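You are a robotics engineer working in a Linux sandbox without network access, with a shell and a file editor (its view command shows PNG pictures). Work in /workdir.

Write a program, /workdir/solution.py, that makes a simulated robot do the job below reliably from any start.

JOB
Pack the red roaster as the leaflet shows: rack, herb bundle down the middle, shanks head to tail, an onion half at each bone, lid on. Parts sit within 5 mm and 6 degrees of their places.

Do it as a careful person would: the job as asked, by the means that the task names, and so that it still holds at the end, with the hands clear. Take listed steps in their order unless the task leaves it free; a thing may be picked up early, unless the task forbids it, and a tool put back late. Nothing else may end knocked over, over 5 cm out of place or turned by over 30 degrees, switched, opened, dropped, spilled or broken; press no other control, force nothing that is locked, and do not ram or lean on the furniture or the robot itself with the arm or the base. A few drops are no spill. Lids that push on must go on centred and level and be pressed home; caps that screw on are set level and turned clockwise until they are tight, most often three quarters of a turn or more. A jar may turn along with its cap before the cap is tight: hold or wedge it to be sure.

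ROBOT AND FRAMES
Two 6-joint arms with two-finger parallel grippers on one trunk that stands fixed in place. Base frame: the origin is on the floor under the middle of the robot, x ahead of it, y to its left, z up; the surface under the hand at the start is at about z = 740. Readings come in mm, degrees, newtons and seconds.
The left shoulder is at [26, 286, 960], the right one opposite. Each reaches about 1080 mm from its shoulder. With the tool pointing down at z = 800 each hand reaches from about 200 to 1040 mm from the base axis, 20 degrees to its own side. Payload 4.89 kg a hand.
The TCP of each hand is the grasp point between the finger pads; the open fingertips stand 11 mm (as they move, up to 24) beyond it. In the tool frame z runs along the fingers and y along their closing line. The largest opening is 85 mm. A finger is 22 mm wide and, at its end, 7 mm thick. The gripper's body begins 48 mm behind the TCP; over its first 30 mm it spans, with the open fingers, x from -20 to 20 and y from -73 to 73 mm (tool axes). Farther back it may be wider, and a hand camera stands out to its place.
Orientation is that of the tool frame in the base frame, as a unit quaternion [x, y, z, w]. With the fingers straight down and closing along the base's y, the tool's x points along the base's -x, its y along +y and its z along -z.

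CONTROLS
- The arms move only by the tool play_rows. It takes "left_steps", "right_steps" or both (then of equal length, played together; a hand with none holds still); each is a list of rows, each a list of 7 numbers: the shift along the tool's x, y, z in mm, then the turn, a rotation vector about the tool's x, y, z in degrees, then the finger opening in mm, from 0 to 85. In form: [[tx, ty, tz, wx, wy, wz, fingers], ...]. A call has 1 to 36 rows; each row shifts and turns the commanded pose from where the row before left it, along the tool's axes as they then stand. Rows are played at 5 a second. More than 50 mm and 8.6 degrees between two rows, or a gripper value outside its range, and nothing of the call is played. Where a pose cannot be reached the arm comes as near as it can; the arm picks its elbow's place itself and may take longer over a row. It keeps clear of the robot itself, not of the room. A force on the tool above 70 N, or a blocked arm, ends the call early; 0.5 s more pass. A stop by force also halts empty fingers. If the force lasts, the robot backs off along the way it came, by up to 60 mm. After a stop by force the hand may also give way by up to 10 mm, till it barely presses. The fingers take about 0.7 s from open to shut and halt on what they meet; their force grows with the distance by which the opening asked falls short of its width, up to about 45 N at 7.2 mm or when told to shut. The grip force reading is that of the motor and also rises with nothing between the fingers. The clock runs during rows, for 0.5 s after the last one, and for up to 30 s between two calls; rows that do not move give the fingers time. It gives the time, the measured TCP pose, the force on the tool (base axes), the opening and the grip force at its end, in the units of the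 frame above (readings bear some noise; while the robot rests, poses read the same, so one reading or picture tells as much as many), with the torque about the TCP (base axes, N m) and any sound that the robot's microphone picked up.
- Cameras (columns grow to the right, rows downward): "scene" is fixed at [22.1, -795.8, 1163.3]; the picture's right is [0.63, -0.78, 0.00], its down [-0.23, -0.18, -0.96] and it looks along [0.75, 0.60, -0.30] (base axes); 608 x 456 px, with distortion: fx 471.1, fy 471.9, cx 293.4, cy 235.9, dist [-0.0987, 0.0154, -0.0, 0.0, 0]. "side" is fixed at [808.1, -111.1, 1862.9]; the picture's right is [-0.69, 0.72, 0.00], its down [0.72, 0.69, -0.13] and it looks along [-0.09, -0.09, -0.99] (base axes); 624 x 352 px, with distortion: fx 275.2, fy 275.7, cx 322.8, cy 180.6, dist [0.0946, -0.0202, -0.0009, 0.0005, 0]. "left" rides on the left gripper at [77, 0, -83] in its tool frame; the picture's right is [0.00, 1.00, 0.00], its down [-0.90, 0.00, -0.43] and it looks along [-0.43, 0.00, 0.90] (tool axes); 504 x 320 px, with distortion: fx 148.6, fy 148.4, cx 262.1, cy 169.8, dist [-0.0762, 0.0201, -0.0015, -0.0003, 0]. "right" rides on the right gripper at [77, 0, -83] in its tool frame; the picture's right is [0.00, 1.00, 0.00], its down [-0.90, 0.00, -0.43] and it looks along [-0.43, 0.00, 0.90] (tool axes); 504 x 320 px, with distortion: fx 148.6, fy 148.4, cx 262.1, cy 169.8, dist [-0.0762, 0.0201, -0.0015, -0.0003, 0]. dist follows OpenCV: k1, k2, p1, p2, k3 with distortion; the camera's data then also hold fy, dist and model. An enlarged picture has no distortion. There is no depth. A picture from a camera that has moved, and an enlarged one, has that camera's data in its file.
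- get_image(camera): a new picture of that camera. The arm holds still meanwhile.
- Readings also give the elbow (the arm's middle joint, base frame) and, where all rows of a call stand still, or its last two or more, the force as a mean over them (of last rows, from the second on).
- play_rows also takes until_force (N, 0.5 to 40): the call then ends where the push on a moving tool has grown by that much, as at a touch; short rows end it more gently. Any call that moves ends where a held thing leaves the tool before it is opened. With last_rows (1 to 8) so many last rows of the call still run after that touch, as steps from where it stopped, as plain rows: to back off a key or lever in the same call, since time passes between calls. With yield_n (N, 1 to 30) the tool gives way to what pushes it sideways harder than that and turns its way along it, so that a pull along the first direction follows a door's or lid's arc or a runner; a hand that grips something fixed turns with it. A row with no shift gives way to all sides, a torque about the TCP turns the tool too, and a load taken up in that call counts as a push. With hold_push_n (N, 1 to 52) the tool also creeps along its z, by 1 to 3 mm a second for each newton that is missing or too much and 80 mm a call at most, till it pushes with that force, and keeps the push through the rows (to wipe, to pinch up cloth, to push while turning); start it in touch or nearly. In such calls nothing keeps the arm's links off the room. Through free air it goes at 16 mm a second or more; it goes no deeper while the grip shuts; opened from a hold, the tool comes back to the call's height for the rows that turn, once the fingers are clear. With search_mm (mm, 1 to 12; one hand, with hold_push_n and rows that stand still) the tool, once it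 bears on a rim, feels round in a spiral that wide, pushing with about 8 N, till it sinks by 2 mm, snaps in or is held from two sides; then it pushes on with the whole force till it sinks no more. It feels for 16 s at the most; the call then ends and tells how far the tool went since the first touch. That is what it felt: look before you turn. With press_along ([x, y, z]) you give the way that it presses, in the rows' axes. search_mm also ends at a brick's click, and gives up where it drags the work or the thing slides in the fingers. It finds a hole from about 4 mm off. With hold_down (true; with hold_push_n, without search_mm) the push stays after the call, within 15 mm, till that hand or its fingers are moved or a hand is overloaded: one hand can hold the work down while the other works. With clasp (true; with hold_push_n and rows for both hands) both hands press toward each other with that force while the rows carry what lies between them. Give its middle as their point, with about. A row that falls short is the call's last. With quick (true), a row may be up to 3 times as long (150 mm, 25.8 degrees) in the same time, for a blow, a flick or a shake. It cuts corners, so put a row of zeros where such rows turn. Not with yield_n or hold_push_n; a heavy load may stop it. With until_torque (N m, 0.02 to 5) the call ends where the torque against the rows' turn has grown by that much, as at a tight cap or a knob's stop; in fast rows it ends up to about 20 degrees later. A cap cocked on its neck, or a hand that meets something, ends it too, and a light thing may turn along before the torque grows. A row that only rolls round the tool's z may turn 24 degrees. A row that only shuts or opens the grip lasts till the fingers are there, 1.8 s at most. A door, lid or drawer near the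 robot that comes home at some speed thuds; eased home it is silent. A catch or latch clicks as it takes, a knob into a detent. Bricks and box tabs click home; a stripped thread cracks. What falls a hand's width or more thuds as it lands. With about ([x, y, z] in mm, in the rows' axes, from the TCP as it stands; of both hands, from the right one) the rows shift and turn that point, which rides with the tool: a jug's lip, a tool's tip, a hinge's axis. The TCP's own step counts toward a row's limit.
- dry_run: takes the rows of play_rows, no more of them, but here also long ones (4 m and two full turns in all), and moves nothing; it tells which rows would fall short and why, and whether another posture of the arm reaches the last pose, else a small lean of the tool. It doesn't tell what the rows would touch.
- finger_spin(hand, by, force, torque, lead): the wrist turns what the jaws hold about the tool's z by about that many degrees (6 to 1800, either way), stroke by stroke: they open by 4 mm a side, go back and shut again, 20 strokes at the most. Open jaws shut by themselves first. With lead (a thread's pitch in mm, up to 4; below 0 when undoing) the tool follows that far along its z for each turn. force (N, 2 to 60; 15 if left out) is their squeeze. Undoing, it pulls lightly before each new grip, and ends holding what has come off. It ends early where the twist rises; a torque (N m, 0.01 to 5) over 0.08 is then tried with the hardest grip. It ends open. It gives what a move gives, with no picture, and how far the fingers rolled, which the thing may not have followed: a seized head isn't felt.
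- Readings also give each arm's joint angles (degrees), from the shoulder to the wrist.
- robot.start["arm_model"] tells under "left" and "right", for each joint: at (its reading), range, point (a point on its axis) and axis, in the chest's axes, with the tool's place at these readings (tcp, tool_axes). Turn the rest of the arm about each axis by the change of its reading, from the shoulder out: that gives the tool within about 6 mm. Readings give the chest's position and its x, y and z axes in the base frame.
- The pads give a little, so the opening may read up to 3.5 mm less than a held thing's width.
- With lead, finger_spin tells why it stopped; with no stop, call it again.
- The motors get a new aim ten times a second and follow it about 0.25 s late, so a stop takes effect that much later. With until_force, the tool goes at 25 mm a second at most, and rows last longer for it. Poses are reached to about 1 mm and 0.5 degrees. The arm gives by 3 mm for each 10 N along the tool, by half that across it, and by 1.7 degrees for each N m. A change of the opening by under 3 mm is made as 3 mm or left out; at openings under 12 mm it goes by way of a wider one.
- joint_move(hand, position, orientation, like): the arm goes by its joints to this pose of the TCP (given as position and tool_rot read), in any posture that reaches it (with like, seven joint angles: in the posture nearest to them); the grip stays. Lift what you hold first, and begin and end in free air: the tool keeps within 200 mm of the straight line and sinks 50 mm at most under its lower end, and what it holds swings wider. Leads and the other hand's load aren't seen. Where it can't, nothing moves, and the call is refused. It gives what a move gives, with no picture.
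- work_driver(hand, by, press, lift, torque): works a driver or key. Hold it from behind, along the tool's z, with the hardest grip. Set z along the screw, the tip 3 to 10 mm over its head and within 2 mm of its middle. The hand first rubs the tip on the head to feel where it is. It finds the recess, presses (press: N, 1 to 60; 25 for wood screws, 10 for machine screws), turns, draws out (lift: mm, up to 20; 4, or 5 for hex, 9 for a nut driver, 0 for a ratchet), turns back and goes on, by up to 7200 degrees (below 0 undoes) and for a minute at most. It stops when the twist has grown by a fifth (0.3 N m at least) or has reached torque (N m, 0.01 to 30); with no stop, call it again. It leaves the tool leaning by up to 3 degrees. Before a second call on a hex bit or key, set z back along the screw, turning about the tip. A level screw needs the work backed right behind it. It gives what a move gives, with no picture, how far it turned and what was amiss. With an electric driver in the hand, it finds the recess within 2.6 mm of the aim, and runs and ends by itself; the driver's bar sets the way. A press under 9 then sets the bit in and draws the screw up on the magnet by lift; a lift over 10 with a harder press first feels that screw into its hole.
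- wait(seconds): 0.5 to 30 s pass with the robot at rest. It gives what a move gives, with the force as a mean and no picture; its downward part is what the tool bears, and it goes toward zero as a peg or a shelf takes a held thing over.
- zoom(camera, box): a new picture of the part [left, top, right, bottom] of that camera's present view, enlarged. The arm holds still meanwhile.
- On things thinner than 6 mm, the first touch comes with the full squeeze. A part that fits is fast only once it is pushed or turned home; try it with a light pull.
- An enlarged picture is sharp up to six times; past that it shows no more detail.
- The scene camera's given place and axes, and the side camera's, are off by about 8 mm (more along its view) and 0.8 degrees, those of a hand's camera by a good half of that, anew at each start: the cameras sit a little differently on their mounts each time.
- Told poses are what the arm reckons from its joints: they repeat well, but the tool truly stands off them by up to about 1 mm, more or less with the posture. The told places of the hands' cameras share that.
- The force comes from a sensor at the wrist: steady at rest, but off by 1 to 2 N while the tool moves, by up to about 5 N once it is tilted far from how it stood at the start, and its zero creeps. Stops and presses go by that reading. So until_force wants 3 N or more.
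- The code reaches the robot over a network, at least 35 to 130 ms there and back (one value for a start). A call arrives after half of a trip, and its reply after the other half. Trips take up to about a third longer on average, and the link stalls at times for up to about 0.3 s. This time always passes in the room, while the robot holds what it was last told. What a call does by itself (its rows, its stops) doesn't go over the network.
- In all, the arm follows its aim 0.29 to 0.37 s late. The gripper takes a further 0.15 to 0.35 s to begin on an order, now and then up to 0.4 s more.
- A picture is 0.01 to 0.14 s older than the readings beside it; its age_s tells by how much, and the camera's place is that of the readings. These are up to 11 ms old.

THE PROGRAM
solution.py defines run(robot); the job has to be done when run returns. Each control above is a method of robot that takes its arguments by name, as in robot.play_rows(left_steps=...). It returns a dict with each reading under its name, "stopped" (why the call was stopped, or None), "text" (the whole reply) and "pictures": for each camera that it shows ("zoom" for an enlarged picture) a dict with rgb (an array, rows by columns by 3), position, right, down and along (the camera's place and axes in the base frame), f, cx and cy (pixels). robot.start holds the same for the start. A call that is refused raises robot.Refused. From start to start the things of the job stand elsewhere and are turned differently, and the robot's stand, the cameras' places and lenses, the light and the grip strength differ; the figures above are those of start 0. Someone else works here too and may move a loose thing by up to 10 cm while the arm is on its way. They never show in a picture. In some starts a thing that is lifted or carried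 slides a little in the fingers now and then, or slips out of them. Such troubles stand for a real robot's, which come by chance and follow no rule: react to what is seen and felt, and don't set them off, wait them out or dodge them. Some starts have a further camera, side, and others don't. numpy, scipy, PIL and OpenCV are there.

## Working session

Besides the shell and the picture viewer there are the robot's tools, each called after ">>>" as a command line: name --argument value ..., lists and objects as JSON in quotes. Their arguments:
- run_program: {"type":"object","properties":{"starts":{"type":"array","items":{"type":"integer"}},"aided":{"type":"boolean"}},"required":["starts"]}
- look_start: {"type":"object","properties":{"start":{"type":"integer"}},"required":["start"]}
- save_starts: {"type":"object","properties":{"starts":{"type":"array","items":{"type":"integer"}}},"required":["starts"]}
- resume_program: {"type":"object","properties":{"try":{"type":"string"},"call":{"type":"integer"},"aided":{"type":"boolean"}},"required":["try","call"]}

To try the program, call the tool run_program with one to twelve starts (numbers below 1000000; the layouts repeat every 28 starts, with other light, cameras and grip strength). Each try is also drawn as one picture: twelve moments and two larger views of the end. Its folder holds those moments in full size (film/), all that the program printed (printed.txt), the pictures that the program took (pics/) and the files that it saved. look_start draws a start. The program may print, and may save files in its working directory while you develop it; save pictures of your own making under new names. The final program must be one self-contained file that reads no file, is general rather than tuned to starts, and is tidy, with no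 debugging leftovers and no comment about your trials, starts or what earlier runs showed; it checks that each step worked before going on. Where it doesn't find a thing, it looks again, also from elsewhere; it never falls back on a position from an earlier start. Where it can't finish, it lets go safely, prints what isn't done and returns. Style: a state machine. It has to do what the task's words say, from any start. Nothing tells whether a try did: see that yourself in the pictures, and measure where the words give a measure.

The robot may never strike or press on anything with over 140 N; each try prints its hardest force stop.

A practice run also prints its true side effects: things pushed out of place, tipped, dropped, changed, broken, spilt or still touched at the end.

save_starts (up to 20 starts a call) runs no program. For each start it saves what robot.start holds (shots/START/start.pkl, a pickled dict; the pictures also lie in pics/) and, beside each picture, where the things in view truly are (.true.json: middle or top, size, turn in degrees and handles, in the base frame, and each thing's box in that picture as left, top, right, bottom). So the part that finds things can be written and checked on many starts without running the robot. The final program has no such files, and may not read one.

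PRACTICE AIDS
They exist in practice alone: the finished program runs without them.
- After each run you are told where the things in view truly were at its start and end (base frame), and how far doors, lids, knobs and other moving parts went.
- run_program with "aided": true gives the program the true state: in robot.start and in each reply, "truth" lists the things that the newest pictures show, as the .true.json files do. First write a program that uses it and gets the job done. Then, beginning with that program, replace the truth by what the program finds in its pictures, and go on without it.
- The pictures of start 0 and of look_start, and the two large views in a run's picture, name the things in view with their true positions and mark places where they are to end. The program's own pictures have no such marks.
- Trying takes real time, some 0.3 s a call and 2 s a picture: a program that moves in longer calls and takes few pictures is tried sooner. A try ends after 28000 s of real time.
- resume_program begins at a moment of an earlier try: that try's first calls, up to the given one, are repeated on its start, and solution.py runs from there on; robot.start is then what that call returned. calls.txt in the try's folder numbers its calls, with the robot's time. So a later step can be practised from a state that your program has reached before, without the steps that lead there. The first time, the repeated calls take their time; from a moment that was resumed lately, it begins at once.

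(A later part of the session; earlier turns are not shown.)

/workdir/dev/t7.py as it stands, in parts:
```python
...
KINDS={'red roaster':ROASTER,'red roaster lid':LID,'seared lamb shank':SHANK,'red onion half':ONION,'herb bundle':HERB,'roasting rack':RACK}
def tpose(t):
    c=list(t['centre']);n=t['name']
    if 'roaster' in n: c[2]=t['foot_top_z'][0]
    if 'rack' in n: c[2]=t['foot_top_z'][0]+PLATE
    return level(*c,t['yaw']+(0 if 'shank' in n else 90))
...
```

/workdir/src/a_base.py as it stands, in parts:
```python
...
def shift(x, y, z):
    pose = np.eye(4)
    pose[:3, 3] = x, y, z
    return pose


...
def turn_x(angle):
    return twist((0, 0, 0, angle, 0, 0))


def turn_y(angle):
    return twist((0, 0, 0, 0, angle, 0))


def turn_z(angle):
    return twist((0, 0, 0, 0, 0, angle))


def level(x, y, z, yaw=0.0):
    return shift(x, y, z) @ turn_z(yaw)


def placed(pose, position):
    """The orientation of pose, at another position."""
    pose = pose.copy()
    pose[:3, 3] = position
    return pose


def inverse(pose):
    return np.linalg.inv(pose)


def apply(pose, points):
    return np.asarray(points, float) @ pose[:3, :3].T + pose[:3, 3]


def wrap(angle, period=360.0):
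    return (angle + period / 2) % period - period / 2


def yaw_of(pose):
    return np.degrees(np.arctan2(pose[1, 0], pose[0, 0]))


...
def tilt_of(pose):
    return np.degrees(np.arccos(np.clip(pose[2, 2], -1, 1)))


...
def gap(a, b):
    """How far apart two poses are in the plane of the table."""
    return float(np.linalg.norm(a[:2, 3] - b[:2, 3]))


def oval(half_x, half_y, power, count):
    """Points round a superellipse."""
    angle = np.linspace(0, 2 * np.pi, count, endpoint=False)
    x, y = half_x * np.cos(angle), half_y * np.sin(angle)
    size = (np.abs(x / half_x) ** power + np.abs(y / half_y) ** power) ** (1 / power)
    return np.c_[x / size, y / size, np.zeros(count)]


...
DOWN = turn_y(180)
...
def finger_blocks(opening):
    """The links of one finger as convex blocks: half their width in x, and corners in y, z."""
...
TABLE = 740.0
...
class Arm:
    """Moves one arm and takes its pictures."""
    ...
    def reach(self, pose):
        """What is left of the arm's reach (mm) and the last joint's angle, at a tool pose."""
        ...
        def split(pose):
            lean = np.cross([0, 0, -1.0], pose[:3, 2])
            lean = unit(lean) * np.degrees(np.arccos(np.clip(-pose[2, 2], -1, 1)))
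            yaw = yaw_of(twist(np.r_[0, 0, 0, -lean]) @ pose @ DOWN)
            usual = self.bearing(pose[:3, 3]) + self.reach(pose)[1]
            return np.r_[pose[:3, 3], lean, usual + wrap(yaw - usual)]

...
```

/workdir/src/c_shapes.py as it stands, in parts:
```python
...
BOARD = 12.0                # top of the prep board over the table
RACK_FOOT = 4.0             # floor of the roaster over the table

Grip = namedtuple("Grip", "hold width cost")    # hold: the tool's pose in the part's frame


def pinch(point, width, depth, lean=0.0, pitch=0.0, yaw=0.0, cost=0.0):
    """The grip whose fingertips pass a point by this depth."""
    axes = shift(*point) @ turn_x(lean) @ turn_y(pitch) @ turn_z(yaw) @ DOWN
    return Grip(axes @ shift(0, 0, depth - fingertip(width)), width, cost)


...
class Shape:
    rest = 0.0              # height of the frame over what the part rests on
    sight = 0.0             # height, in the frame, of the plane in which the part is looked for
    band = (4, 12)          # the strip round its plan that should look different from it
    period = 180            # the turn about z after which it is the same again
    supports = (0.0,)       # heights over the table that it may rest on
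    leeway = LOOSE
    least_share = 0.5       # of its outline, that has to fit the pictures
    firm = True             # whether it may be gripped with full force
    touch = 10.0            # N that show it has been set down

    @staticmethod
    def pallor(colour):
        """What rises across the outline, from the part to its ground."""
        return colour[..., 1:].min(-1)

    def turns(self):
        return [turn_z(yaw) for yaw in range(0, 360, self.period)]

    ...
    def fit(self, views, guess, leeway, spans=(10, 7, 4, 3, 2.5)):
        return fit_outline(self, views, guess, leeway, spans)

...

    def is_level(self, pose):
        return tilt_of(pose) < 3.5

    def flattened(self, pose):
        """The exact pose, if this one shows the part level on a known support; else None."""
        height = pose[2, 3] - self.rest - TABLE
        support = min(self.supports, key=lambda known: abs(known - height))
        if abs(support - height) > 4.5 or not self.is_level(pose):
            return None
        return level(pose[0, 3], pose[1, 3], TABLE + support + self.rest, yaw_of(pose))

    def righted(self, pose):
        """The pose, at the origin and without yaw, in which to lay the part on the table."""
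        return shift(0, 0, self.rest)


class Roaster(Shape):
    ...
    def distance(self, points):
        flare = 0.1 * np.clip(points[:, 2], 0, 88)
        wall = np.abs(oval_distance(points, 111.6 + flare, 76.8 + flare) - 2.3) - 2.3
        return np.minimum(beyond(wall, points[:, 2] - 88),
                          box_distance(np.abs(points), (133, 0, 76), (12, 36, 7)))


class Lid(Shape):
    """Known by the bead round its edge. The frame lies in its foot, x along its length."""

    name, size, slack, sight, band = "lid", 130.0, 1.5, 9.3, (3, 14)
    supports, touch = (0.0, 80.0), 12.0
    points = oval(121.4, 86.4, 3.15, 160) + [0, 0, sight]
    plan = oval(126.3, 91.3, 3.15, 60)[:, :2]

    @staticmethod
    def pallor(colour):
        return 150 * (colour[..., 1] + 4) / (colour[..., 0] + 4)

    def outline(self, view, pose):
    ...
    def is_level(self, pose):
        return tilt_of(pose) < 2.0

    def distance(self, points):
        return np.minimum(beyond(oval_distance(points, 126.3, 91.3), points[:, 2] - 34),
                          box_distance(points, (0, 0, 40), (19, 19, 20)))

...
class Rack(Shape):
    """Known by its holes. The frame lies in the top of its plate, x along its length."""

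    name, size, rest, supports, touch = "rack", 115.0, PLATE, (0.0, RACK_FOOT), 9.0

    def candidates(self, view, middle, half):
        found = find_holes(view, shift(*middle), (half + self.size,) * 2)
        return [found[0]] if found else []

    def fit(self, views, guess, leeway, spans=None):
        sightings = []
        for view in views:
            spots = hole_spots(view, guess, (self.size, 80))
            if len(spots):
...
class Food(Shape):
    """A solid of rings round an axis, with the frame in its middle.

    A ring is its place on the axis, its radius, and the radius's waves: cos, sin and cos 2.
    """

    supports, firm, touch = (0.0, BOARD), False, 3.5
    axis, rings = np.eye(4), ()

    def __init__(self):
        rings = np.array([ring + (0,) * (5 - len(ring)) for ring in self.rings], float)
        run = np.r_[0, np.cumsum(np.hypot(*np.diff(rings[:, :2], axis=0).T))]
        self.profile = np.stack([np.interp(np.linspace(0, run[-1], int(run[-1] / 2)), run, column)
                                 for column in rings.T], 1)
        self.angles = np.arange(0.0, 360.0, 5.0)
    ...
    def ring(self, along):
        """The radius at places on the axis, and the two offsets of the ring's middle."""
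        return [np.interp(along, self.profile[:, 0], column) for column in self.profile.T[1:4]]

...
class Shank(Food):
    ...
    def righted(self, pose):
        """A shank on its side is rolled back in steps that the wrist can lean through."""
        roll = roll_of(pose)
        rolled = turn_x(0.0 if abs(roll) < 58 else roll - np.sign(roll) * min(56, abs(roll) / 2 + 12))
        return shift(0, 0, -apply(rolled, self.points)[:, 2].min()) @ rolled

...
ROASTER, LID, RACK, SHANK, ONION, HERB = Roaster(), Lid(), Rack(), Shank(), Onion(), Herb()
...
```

```bash
cd /workdir && cp -r src src_v0 && python3 - <<'E'
import re
p='src/c_shapes.py';s=open(p).read()
s=s.replace('''RACK_FOOT = 4.0             # floor of the roaster over the table
''','''RACK_FOOT = 4.0             # floor of the roaster over the table
DECK = RACK_FOOT + PLATE    # top of the rack's plate, in the roaster
LID_SEAT = 80.0             # foot of the lid, on the roaster
''')
s=s.replace('''    supports = (0.0,)       # heights over the table that it may rest on
''','''    supports = (0.0,)       # heights over the table that it may rest on
    most_tilt = 2.5         # a part that seems to lean by more is not level
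''')
a=s.index('    def is_level(self, pose):\n        return tilt_of(pose) < 3.5');b=s.index('    def righted(self, pose):\n        """The pose, at the origin')
s=s[:a]+'''    def flattened(self, views, pose, share, supports):
        """The exact pose, if the pictures are as well explained by a level part; else None."""
        if tilt_of(pose) > self.most_tilt:
            return None
        guesses = [level(pose[0, 3], pose[1, 3], TABLE + support + self.rest, yaw_of(pose))
                   for support in supports]
        fits = [self.fit(views, guess, FLAT, (7, 4, 3, 2.5)) for guess in guesses
                if abs(guess[2, 3] - pose[2, 3]) < 10]
        flat, flat_share = max(fits, key=lambda fit: fit[1], default=(None, -1.0))
        return flat if flat_share > share - 0.07 else None

'''+s[b:]
s=re.sub(r'    def is_level\(self, pose\):\n        return [^\n]*\n\n','',s)
s=s.replace('supports, touch = (0.0, 80.0), 12.0','supports, touch = (0.0, LID_SEAT), 12.0')
s=s.replace('''    name, size, rest, supports, touch = "rack", 115.0, PLATE, (0.0, RACK_FOOT), 9.0
''','''    name, size, rest, supports, touch = "rack", 115.0, PLATE, (0.0, RACK_FOOT), 9.0
    points = oval(109.5, 74.5, 3.1, 60)
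''')
s=s.replace('supports, firm, touch = (0.0, BOARD), False, 3.5','supports, most_tilt, firm, touch = (0.0, BOARD), 14.0, False, 3.5')
open(p,'w').write(s)
E
cat > src/d_plan.py <<'E'


# ---------------------------------------------------------------------------------------------
# Planning how to take a part from where it lies to where it should lie

ROOMY = 12.0                # more clearance than this gains nothing
APPROACH = 60.0             # the hand comes and goes along its fingers, over this length
LIFT = 70.0                 # a part has to be within reach up to this far over where it rests

Stance = namedtuple("Stance", "cost pose floor")    # pose: of the part
Plan = namedtuple("Plan", "grip start goal pick_margin put_margin")


class Thing:
    """A part that has been seen."""

    def __init__(self, shape, pose):
        self.shape, self.pose = shape, pose
        self.is_level = False
        self.mishaps = 0


def raised(pose, height):
    return shift(0, 0, height) @ pose


def backed(pose):
    return pose @ shift(0, 0, -APPROACH)


@functools.lru_cache(maxsize=None)
def gripper_points(opening):
    """Points all over the fingers, and on the connector, camera and wrist behind them."""
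    points = [(x, side * y, z)
              for half, corners in finger_blocks(opening)
              for a, b in zip(corners, corners[1:] + corners[:1])
              for y, z in np.linspace(a, b, int(np.hypot(*np.subtract(a, b)) / 5) + 1, False)
              for x in np.linspace(-half, half, 5) for side in (1, -1)]
    points += itertools.product((-54, -42, -31), (-20, 0, 20), (-73, -92, -111))
    points += [(x, y, z) for x, z in ((85, -73), (97, -95), (64, -83)) for y in (-13, 0, 13)]
    return np.r_[points, oval(38, 38, 2, 16) + [0, 0, -93]]


def clearance(points, things):
    """The least distance from these points to these things, up to ROOMY."""
    points, room = points[points[:, 2] < TABLE + 105], ROOMY
    for thing in things:
        near = points[np.hypot(*(points - thing.pose[:3, 3]).T[:2]) < thing.shape.size + ROOMY]
        if len(near):
            room = min(room, thing.shape.distance(apply(inverse(thing.pose), near)).min())
    return room


def hand_room(tool, opening, floor, others):
    """The clearance of the gripper at a pose and as it rises from there, and its lowest point."""
    points = apply(tool, gripper_points(round(opening)))
    lowest = points[:, 2].min()
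    if lowest < floor + 1.5:
        return -np.inf, lowest
    tips = points[points[:, 2] < lowest + 10]
    return clearance(np.r_[points, tips + [0, 0, 12], tips + [0, 0, 24]], others), lowest


def crowding(room):
    return 12 / (room + 2) - 12 / (ROOMY + 2)


def stance(shape, pose, cost=0.0):
    """A part that is not level may lean on something, with the table under the rest of it."""
    floor = apply(pose, shape.points)[:, 2].min() if tilt_of(pose) < 1 else TABLE
    return Stance(cost, pose, max(floor, TABLE))


def best_stance(arm, grip, stances, others, least_room, budget):
    """The cheapest of these stances for a grip, with its full cost; None if all are over budget."""
    best = None
    for cost, pose, floor in stances:
        tool = pose @ grip.hold
        cost += 0.02 * tilt_of(tool @ DOWN) + 0.004 * abs(arm.reach(tool)[1])
        if cost < budget and all(map(arm.reaches, (tool, raised(tool, LIFT), backed(tool)))):
            room, lowest = hand_room(tool, grip.width + 4, floor, others)
            if room >= least_room:
                cost += crowding(room) + 1.0 * (lowest < TABLE + BOARD + 1.5)
                if cost < budget:
                    best, budget = Stance(cost, pose, floor), cost
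    return best


def finger_margin(grip, held, others):
    """How far to open each finger from the part: as near to it as to anything else."""
    def least_gap(margin):
        opening = grip.width + 2 * margin
        return min(margin, hand_room(held.pose @ grip.hold, opening, held.floor, others)[0])

    return max((2, 3, 4, 6, 8), key=least_gap)


def plan_transfer(arm, thing, goals, others, least_room):
    """The best grip by which an arm can take a thing to one of these stances, or None.

    After mishaps with the thing the choice is varied, so that the same grip is not tried again.
    """
    shape, chance = thing.shape, np.random.default_rng(thing.mishaps)
    starts = [stance(shape, thing.pose @ turn) for turn in shape.turns()]
    grips = [grip._replace(cost=grip.cost + chance.uniform(0, 0.5 * thing.mishaps))
             for grip in shape.grips(thing.pose)]
    best, budget = None, np.inf
    for grip in sorted(grips, key=lambda grip: grip.cost):
        put = best_stance(arm, grip, goals, others, least_room, budget - grip.cost)
        pick = put and best_stance(arm, grip, starts, others, least_room,
                                   budget - grip.cost - put.cost)
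        if pick:
            best, budget = (grip, pick, put), grip.cost + put.cost + pick.cost
    if best is None:
        return None
    grip, pick, put = best
    return Plan(grip, pick.pose, put.pose,
                finger_margin(grip, pick, others), finger_margin(grip, put, others))
E
cat > dev/t15.py <<'E'
exec(open('/workdir/dev/t7.py').read().split("if __name__")[0])
import json
class Rb: pass
def load(s):
    rb=Rb();rb.start=pickle.load(open(f'/workdir/shots/{s}/start.pkl','rb'))
    T={}
    for f in sorted(glob.glob(f'/workdir/shots/{s}/pics/*.true.json')):
        for t in json.load(open(f))['things']: T[(t['name'],tuple(t['centre']))]=t
    th=[]
    for t in T.values():
        if t['name'] in KINDS:
            x=Thing(KINDS[t['name']],tpose(t));x.is_level=t['tilt']<2;x.tilt=t['tilt']
            if x.shape is SHANK and t['tilt']>30: x.pose=x.pose@turn_x(t['tilt'])
            th.append(x)
    return Arm(rb,'left'),Arm(rb,'right'),th
SL=[(RACK,shift(0,0,DECK)),(HERB,shift(0,0,DECK+9)),(SHANK,level(-28,41,DECK+26)),(SHANK,level(28,-41,DECK+26,180)),(ONION,shift(70,38,DECK+14)),(ONION,shift(-70,-38,DECK+14)),(LID,shift(0,0,80))]
def desc(arm,x,p,others):
    a,b=p.start@p.grip.hold,p.goal@p.grip.hold;h=p.grip.hold@DOWN
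    ra=hand_room(a,p.grip.width+4,0,others)[0];rb=hand_room(b,p.grip.width+4,0,others)[0]
    return f"{arm.name[0]}[x{h[0,3]:.0f} z{h[2,3]:.0f} t{tilt_of(a@DOWN):.0f}/{tilt_of(b@DOWN):.0f} s{arm.reach(a)[1]:.0f}/{arm.reach(b)[1]:.0f} c{ra:.0f}/{rb:.1f}]"
if __name__=='__main__':
  for s in map(int,sys.argv[1:]):
    L,R,th=load(s);ro=[x for x in th if x.shape is ROASTER][0];home=[x for x in th if x.shape is RACK][0].pose.copy();home[2,3]=TABLE
    done=[];free=list(range(7));t0=time.time();print(s,end=': ')
    while free:
        sh=SL[free[0]][0];ids=[i for i in free if SL[i][0] is sh]
        x=min((x for x in th if x.shape is sh and x not in done),key=lambda x:gap(x.pose,ro.pose));others=[o for o in th if o is not x]
        print(sh.name[0].upper(),end=' ')
        for tries in range(5):
            arms=[R,L] if R.reach(placed(DOWN,x.pose[:3,3]))[0]>-40 else [L,R]
            for arm in arms:
                p=x.is_level and plan_transfer(arm,x,[stance(sh,ro.pose@SL[i][1]@t) for i in ids for t in sh.turns()],others,0.5 if arm is R else 2.5)
                if p: break
                p=plan_transfer(arm,x,[stance(sh,placed(turn_z(y),home[:3,3]+[-30,0,0])@sh.righted(x.pose),0.005*abs(wrap(y,180))) for y in range(0,360,30)],others,0.5)
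                if p: break
            if not p: print('FAIL',end=' ');break
            print(desc(arm,x,p,others),end=' ');x.pose=p.goal;x.is_level=tilt_of(p.goal)<1
            if gap(p.goal,ro.pose)<100: break
        i=min(ids,key=lambda i:gap(ro.pose@SL[i][1],x.pose));x.pose=ro.pose@SL[i][1];free.remove(i);done.append(x)
    print('%.0fs'%(time.time()-t0))
E
export OMP_NUM_THREADS=1 OPENBLAS_NUM_THREADS=1; (python3 dev/t15.py 0 2 4 5 8 15 > /tmp/a.txt 2>&1 & python3 dev/t15.py 16 20 21 25 3 7 > /tmp/b.txt 2>&1; wait); cat /tmp/a.txt /tmp/b.txt
```

```text
0: R r[x-79 z40 t0/0 s-16/5 c12/12.0] H l[x-0 z21 t14/14 s-80/35 c12/12.0] r[x-0 z19 t0/0 s-13/5 c12/12.0] S r[x15 z16 t14/14 s-21/7 c12/2.3] S r[x15 z16 t14/14 s154/3 c12/2.3] O r[x-5 z23 t11/11 s-5/54 c12/1.7] O r[x-4 z18 t11/11 s-6/-13 c12/12.0] r[x5 z23 t11/11 s-1/56 c12/1.7] L r[x-0 z57 t0/0 s22/5 c12/12.0] 5s
2: R r[x-79 z40 t0/0 s-15/-1 c12/12.0] H l[x-5 z21 t14/14 s-13/40 c12/12.0] S r[x15 z16 t14/14 s-22/1 c12/2.3] S l[x5 z3 t7/46 s-23/-21 c12/12.0] r[x-22 z9 t28/0 s-80/-17 c12/12.0] r[x15 z16 t14/14 s-24/-3 c12/2.3] O r[x-5 z23 t11/11 s4/48 c12/1.7] O r[x5 z23 t11/11 s-64/50 c12/1.7] L r[x-0 z57 t0/0 s17/-1 c12/12.0] 7s
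4: R r[x-79 z40 t0/0 s-22/-2 c12/12.0] H FAIL S r[x15 z16 t14/14 s-22/-0 c12/2.3] S r[x15 z16 t14/14 s153/-3 c12/2.3] O l[x-0 z13 t4/4 s33/23 c12/12.0] r[x-5 z23 t11/11 s3/47 c12/1.7] O l[x-0 z13 t0/0 s-1/24 c12/12.0] r[x5 z23 t11/11 s-4/49 c12/1.7] L r[x-0 z57 t0/0 s18/-2 c12/12.0] 5s
5: R r[x-79 z40 t0/0 s-17/-10 c12/12.0] H l[x-4 z19 t12/12 s28/30 c12/12.0] S r[x15 z16 t14/14 s-50/-10 c12/2.3] S r[x-5 z14 t14/14 s-40/-28 c12/12.0] r[x15 z16 t14/14 s-33/-13 c12/2.3] O l[x-0 z23 t0/0 s-2/18 c12/12.0] r[x-5 z23 t11/11 s2/38 c12/1.7] O l[x-0 z13 t0/0 s-2/18 c12/12.0] r[x5 z23 t11/11 s4/39 c12/1.7] L r[x-0 z57 t0/0 s6/-12 c12/12.0] 7s
8: R r[x-79 z40 t0/0 s-17/-3 c12/12.0] H l[x9 z20 t24/24 s142/-143 c12/12.0] S r[x15 z16 t14/14 s-24/-1 c12/2.3] S r[x-22 z-1 t21/35 s-44/-32 c12/12.0] r[x-8 z9 t28/26 s-9/-27 c12/12.0] r[x11 z15 t18/18 s164/-7 c12/1.2] O r[x-5 z23 t11/11 s-5/46 c12/1.7] O r[x-5 z23 t11/11 s4/-132 c12/1.7] L r[x-0 z57 t0/0 s16/-3 c12/12.0] 6s
15: R l[x-79 z40 t0/0 s20/31 c12/12.0] H FAIL S l[x-22 z9 t0/0 s4/15 c9/12.0] r[x11 z15 t18/18 s-23/-11 c12/1.2] S l[x-22 z9 t0/0 s-2/15 c12/12.0] r[x-22 z13 t7/7 s-22/-22 c12/12.0] r[x-22 z13 t7/7 s-22/-22 c12/12.0] r[x-22 z13 t7/7 s-22/-22 c12/12.0] r[x-22 z13 t7/7 s-22/-22 c12/12.0] O l[x-0 z13 t4/4 s2/14 c12/12.0] r[x-5 z23 t11/11 s-3/40 c12/1.7] O l[x-0 z13 t0/0 s-2/15 c12/12.0] r[x-5 z23 t11/11 s-3/-138 c12/1.7] L r[x-0 z57 t0/0 s2/-9 c12/12.0] 9s
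16: R r[x-79 z40 t0/0 s-11/1 c12/12.0] H l[x-9 z20 t24/24 s-16/29 c12/12.0] r[x-0 z19 t0/0 s-12/1 c12/12.0] S r[x5 z3 t7/46 s-93/7 c12/12.0] r[x-22 z8 t7/21 s21/-20 c12/12.0] r[x15 z16 t14/14 s-8/2 c12/2.3] S r[x-22 z9 t0/0 s-88/-12 c12/12.0] r[x15 z16 t14/14 s-17/-1 c12/2.3] O r[x-5 z23 t11/11 s1/50 c12/1.7] O r[x-5 z23 t11/11 s17/-128 c12/1.7] L r[x-0 z57 t0/0 s23/1 c12/12.0] 7s
20: R r[x-79 z40 t0/0 s-22/-2 c12/12.0] H FAIL S r[x11 z15 t18/18 s-27/-4 c12/1.2] S l[x-22 z9 t0/0 s-84/17 c12/12.0] r[x19 z15 t18/18 s-24/-1 c12/1.4] O l[x-0 z13 t4/4 s29/17 c12/12.0] r[x-5 z23 t11/11 s-1/47 c12/1.7] O l[x-0 z13 t0/0 s-0/18 c12/12.0] r[x5 z23 t11/11 s-67/49 c12/1.7] L r[x-0 z57 t0/0 s12/-2 c12/12.0] 5s
21: R r[x-79 z40 t0/0 s-26/-16 c12/12.0] H l[x-0 z19 t0/0 s-75/18 c12/12.0] r[x-0 z19 t0/0 s-27/-14 c12/12.0] S r[x15 z16 t14/14 s-38/-13 c12/2.3] S r[x-4 z0 t24/37 s-5/-60 c12/9.3] r[x-8 z12 t14/33 s121/-8 c12/12.0] r[x15 z16 t14/14 s8/164 c12/2.3] O r[x-5 z23 t11/11 s4/36 c12/1.7] O l[x-0 z13 t0/0 s-1/18 c12/12.0] r[x5 z23 t11/11 s-4/37 c12/1.7] L r[x-0 z57 t0/0 s20/-14 c12/12.0] 8s
25: R r[x-79 z40 t0/0 s-26/-13 c12/12.0] H l[x-28 z19 t12/12 s-28/18 c12/12.0] r[x-0 z19 t0/0 s-24/-12 c12/12.0] S r[x15 z16 t14/14 s-28/-11 c12/2.3] S l[x-22 z9 t0/0 s-15/17 c12/12.0] r[x15 z16 t14/14 s159/-14 c12/2.3] O l[x-0 z13 t0/0 s-0/17 c12/12.0] r[x-5 z23 t11/11 s-5/37 c12/1.7] O l[x-0 z13 t0/0 s2/17 c12/12.0] r[x5 z23 t11/11 s-40/39 c12/1.7] L r[x-0 z57 t0/0 s4/-12 c12/12.0] 6s
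3: R r[x-79 z40 t0/0 s-18/-2 c12/12.0] H l[x-4 z19 t12/12 s38/24 c12/12.0] r[x-0 z19 t0/0 s-17/-2 c12/12.0] S r[x15 z16 t14/14 s-26/-0 c12/2.3] S r[x-5 z11 t12/12 s-50/-18 c12/12.0] r[x15 z16 t14/14 s-22/-3 c12/2.3] O r[x-5 z23 t11/11 s6/47 c12/1.7] O l[x-0 z13 t0/0 s-3/23 c12/12.0] r[x5 z23 t11/11 s5/49 c12/1.7] L r[x-0 z57 t0/0 s13/-2 c12/12.0] 5s
7: R r[x-79 z40 t0/0 s-22/-2 c12/12.0] H l[x-0 z21 t14/14 s65/14 c12/12.0] r[x-0 z19 t7/7 s-19/0 c12/12.0] S r[x11 z15 t18/18 s-32/-4 c12/1.2] S l[x-22 z9 t0/0 s1/18 c12/12.0] r[x15 z16 t14/14 s163/-3 c12/2.3] O l[x-0 z13 t0/0 s4/18 c12/12.0] r[x-5 z23 t11/11 s-1/47 c12/1.7] O l[x-0 z13 t0/0 s3/18 c12/12.0] r[x5 z23 t11/11 s-67/49 c12/1.7] L r[x-0 z57 t0/0 s7/-2 c12/12.0] 5s
```

```bash
cd /workdir && cat > dev/t16.py <<'E'
exec(open('/workdir/dev/t15.py').read().split("if __name__")[0])
base=shift(0,0,TABLE)
TH=[Thing(ROASTER,base)]+[Thing(s,base@p) for s,p in SL[:6]]
def rep(tool,w,others):
    return [round(hand_room(tool,w,TABLE+DECK,[o])[0],1) for o in others]
out=[];others=TH[:3]+[TH[4]]
for along,lean,pitch,depth in itertools.product((-22,-8,0,5,10,15,20),np.arange(-28,29,3.5),(0,-8,8,-16,16),(4,8)):
    middle=np.r_[along,SHANK.ring(along)[1:]];axes=turn_x(lean)@turn_y(pitch);local=(SHANK.points-middle)@axes[:3,:3]
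    across=local[(np.abs(local[:,0])<11)&(local[:,2]>-depth),1];middle+=axes[:3,1]*(across.max()+across.min())/2
    g=pinch(middle,np.ptp(across)+1.5,depth,lean,pitch)
    r=rep(TH[3].pose@g.hold,g.width+4,others);out.append((min(r),along,lean,pitch,depth,round(g.width,1),r))
for al in (-22,-8,0,5,10,15,20):
    for o in sorted([o for o in out if o[1]==al],reverse=True)[:3]: print(o)
out=[];others=TH[:5]
for (h,w),lean,pitch,along,yaw in itertools.product(((10,45),(13,44),(15,42.5),(18,41)),(0,-4,4,8,-8),(0,-5,-10,-16),(0,4,8),range(0,180,10)):
    g=pinch((along,0,-6),w,8-h,lean,pitch)
    for f in(0,180):
        tool=TH[5].pose@turn_z(yaw+f)@g.hold
        if abs(wrap(yaw-52,180))>30: continue
        r=rep(tool,w+4,others);out.append((min(r),h,lean,pitch,along,yaw+f,r))
for h in (10,13,15,18):
  for al in (0,4,8):
    for o in sorted([o for o in out if o[1]==h and o[4]==al],reverse=True)[:2]: print(o)
E
python3 dev/t16.py | sed 's/np.float64//g'
```

```text
Traceback (most recent call last):
  File "/workdir/dev/t16.py", line 1, in <module>
    exec(open('/workdir/dev/t15.py').read().split("if __name__")[0])
    ~~~~^^^^^^^^^^^^^^^^^^^^^^^^^^^^^^^^^^^^^^^^^^^^^^^^^^^^^^^^^^^^
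  File "<string>", line 1
    exec(open('/workdir/dev/t7.py').read().split("
                                                 ^
SyntaxError: unterminated string literal (detected at line 1)
```

```bash
cd /workdir && sed -i '1s/.*/exec(open("\/workdir\/dev\/t15.py").read().rsplit("if __name__",1)[0])/' dev/t16.py && python3 dev/t16.py | sed 's/np.float64//g'
```

```text
((-1.9), -22, (24.5), -16, 4, (53.7), [(-1.2), (-1.9), (-1.3), 12.0])
((-2.0), -22, (24.5), -8, 4, (53.7), [(-0.6), (-0.9), (-2.0), 12.0])
((-2.0), -22, (21.0), -8, 4, (53.6), [(-1.9), (-1.8), (-2.0), 12.0])
((-1.5), -8, (10.5), 16, 4, (52.3), [(-1.5), 12.0, (-1.3), 12.0])
((-1.5), -8, (10.5), 8, 4, (52.4), [(-1.5), 12.0, (-1.0), 12.0])
((-1.6), -8, (14.0), -8, 4, (52.4), [(-1.2), (10.8), (-1.6), 12.0])
((0.3), 0, (10.5), 0, 4, (48.4), [(0.3), 12.0, (1.6), 12.0])
((-0.4), 0, (7.0), 8, 4, (48.4), [(-0.4), 12.0, (1.8), 12.0])
((-0.6), 0, (14.0), 0, 4, (48.5), [(1.2), 12.0, (-0.6), 12.0])
((0.5), 5, (14.0), 0, 4, (44.6), [(2.6), 12.0, (0.5), 12.0])
((0.2), 5, (10.5), 0, 4, (44.5), [(0.2), 12.0, (2.6), 12.0])
((-0.1), 5, (14.0), -8, 4, (45.5), [(1.7), 12.0, (-0.1), 12.0])
((1.7), 10, (10.5), 0, 4, (41.6), [(1.7), 12.0, (3.0), 12.0])
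((1.2), 10, (14.0), 0, 4, (41.7), [(4.3), 12.0, (1.2), 12.0])
((0.6), 10, (14.0), 8, 4, (41.7), [(2.3), 12.0, (0.6), 12.0])
((2.3), 15, (14.0), 0, 4, (38.1), [(4.8), 12.0, (2.3), 12.0])
((1.8), 15, (14.0), -8, 4, (38.5), [(2.6), 12.0, (1.8), 12.0])
((1.7), 15, (14.0), 8, 4, (38.1), [(3.2), 12.0, (1.7), 12.0])
((2.7), 20, (14.0), 0, 4, (36.0), [(5.4), 12.0, (2.7), 12.0])
((2.2), 20, (14.0), 8, 4, (36.0), [(4.2), 12.0, (2.2), 12.0])
((2.2), 20, (14.0), -8, 4, (36.0), [(3.9), 12.0, (2.2), 12.0])
((-0.2), 10, 8, 0, 0, 240, [(-0.2), (8.8), 12.0, (-0.0), 12.0])
((-0.2), 10, -4, -5, 0, 50, [(-0.2), (0.5), 12.0, (1.9), 12.0])
((0.3), 10, -4, -10, 4, 50, [(0.3), (0.4), 12.0, (3.7), 12.0])
((0.2), 10, -8, -5, 4, 60, [(0.2), (8.0), 12.0, (0.8), 12.0])
((0.6), 10, -8, -10, 8, 60, [(0.6), (7.2), 12.0, (1.8), 12.0])
((0.5), 10, -8, -16, 8, 60, [(3.8), (2.4), 12.0, (0.5), 12.0])
((0.8), 13, 0, -5, 0, 50, [(0.8), (0.9), 12.0, (3.2), 12.0])
((0.5), 13, -4, -5, 0, 50, [(0.5), (3.4), 12.0, (2.3), 12.0])
((1.2), 13, -4, -10, 4, 50, [(1.2), (1.7), 12.0, (4.1), 12.0])
((1.1), 13, -8, -5, 4, 60, [(1.4), (10.0), 12.0, (1.1), 12.0])
((2.0), 13, -8, -10, 8, 60, [(2.0), (8.6), 12.0, (2.3), 12.0])
((1.5), 13, -4, -16, 8, 60, [(1.5), (2.0), 12.0, (2.1), 12.0])
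((1.7), 15, 0, -5, 0, 50, [(1.7), (2.4), 12.0, (4.0), 12.0])
((1.7), 15, -4, -10, 0, 50, [(5.4), (2.0), 12.0, (1.7), 12.0])
((2.2), 15, -4, -10, 4, 50, [(2.2), (3.5), 12.0, (4.5), 12.0])
((1.7), 15, -8, -5, 4, 60, [(2.7), (11.6), 12.0, (1.7), 12.0])
((2.8), 15, -8, -10, 8, 60, [(3.3), (10.0), 12.0, (2.8), 12.0])
((2.6), 15, -4, -16, 8, 60, [(2.9), (2.6), 12.0, (2.8), 12.0])
((2.6), 18, 0, -5, 0, 50, [(2.6), (4.2), 12.0, (4.4), 12.0])
((1.9), 18, -4, -5, 0, 50, [(1.9), (6.2), 12.0, (3.4), 12.0])
((3.3), 18, 0, -10, 4, 50, [(3.6), (3.3), 12.0, (5.9), 12.0])
((3.1), 18, -4, -10, 4, 50, [(3.1), (6.2), 12.0, (4.7), 12.0])
((3.7), 18, -4, -16, 8, 50, [(4.9), (3.7), 12.0, (5.9), 12.0])
((3.5), 18, -8, -10, 8, 60, [(4.7), 12.0, 12.0, (3.5), 12.0])
```

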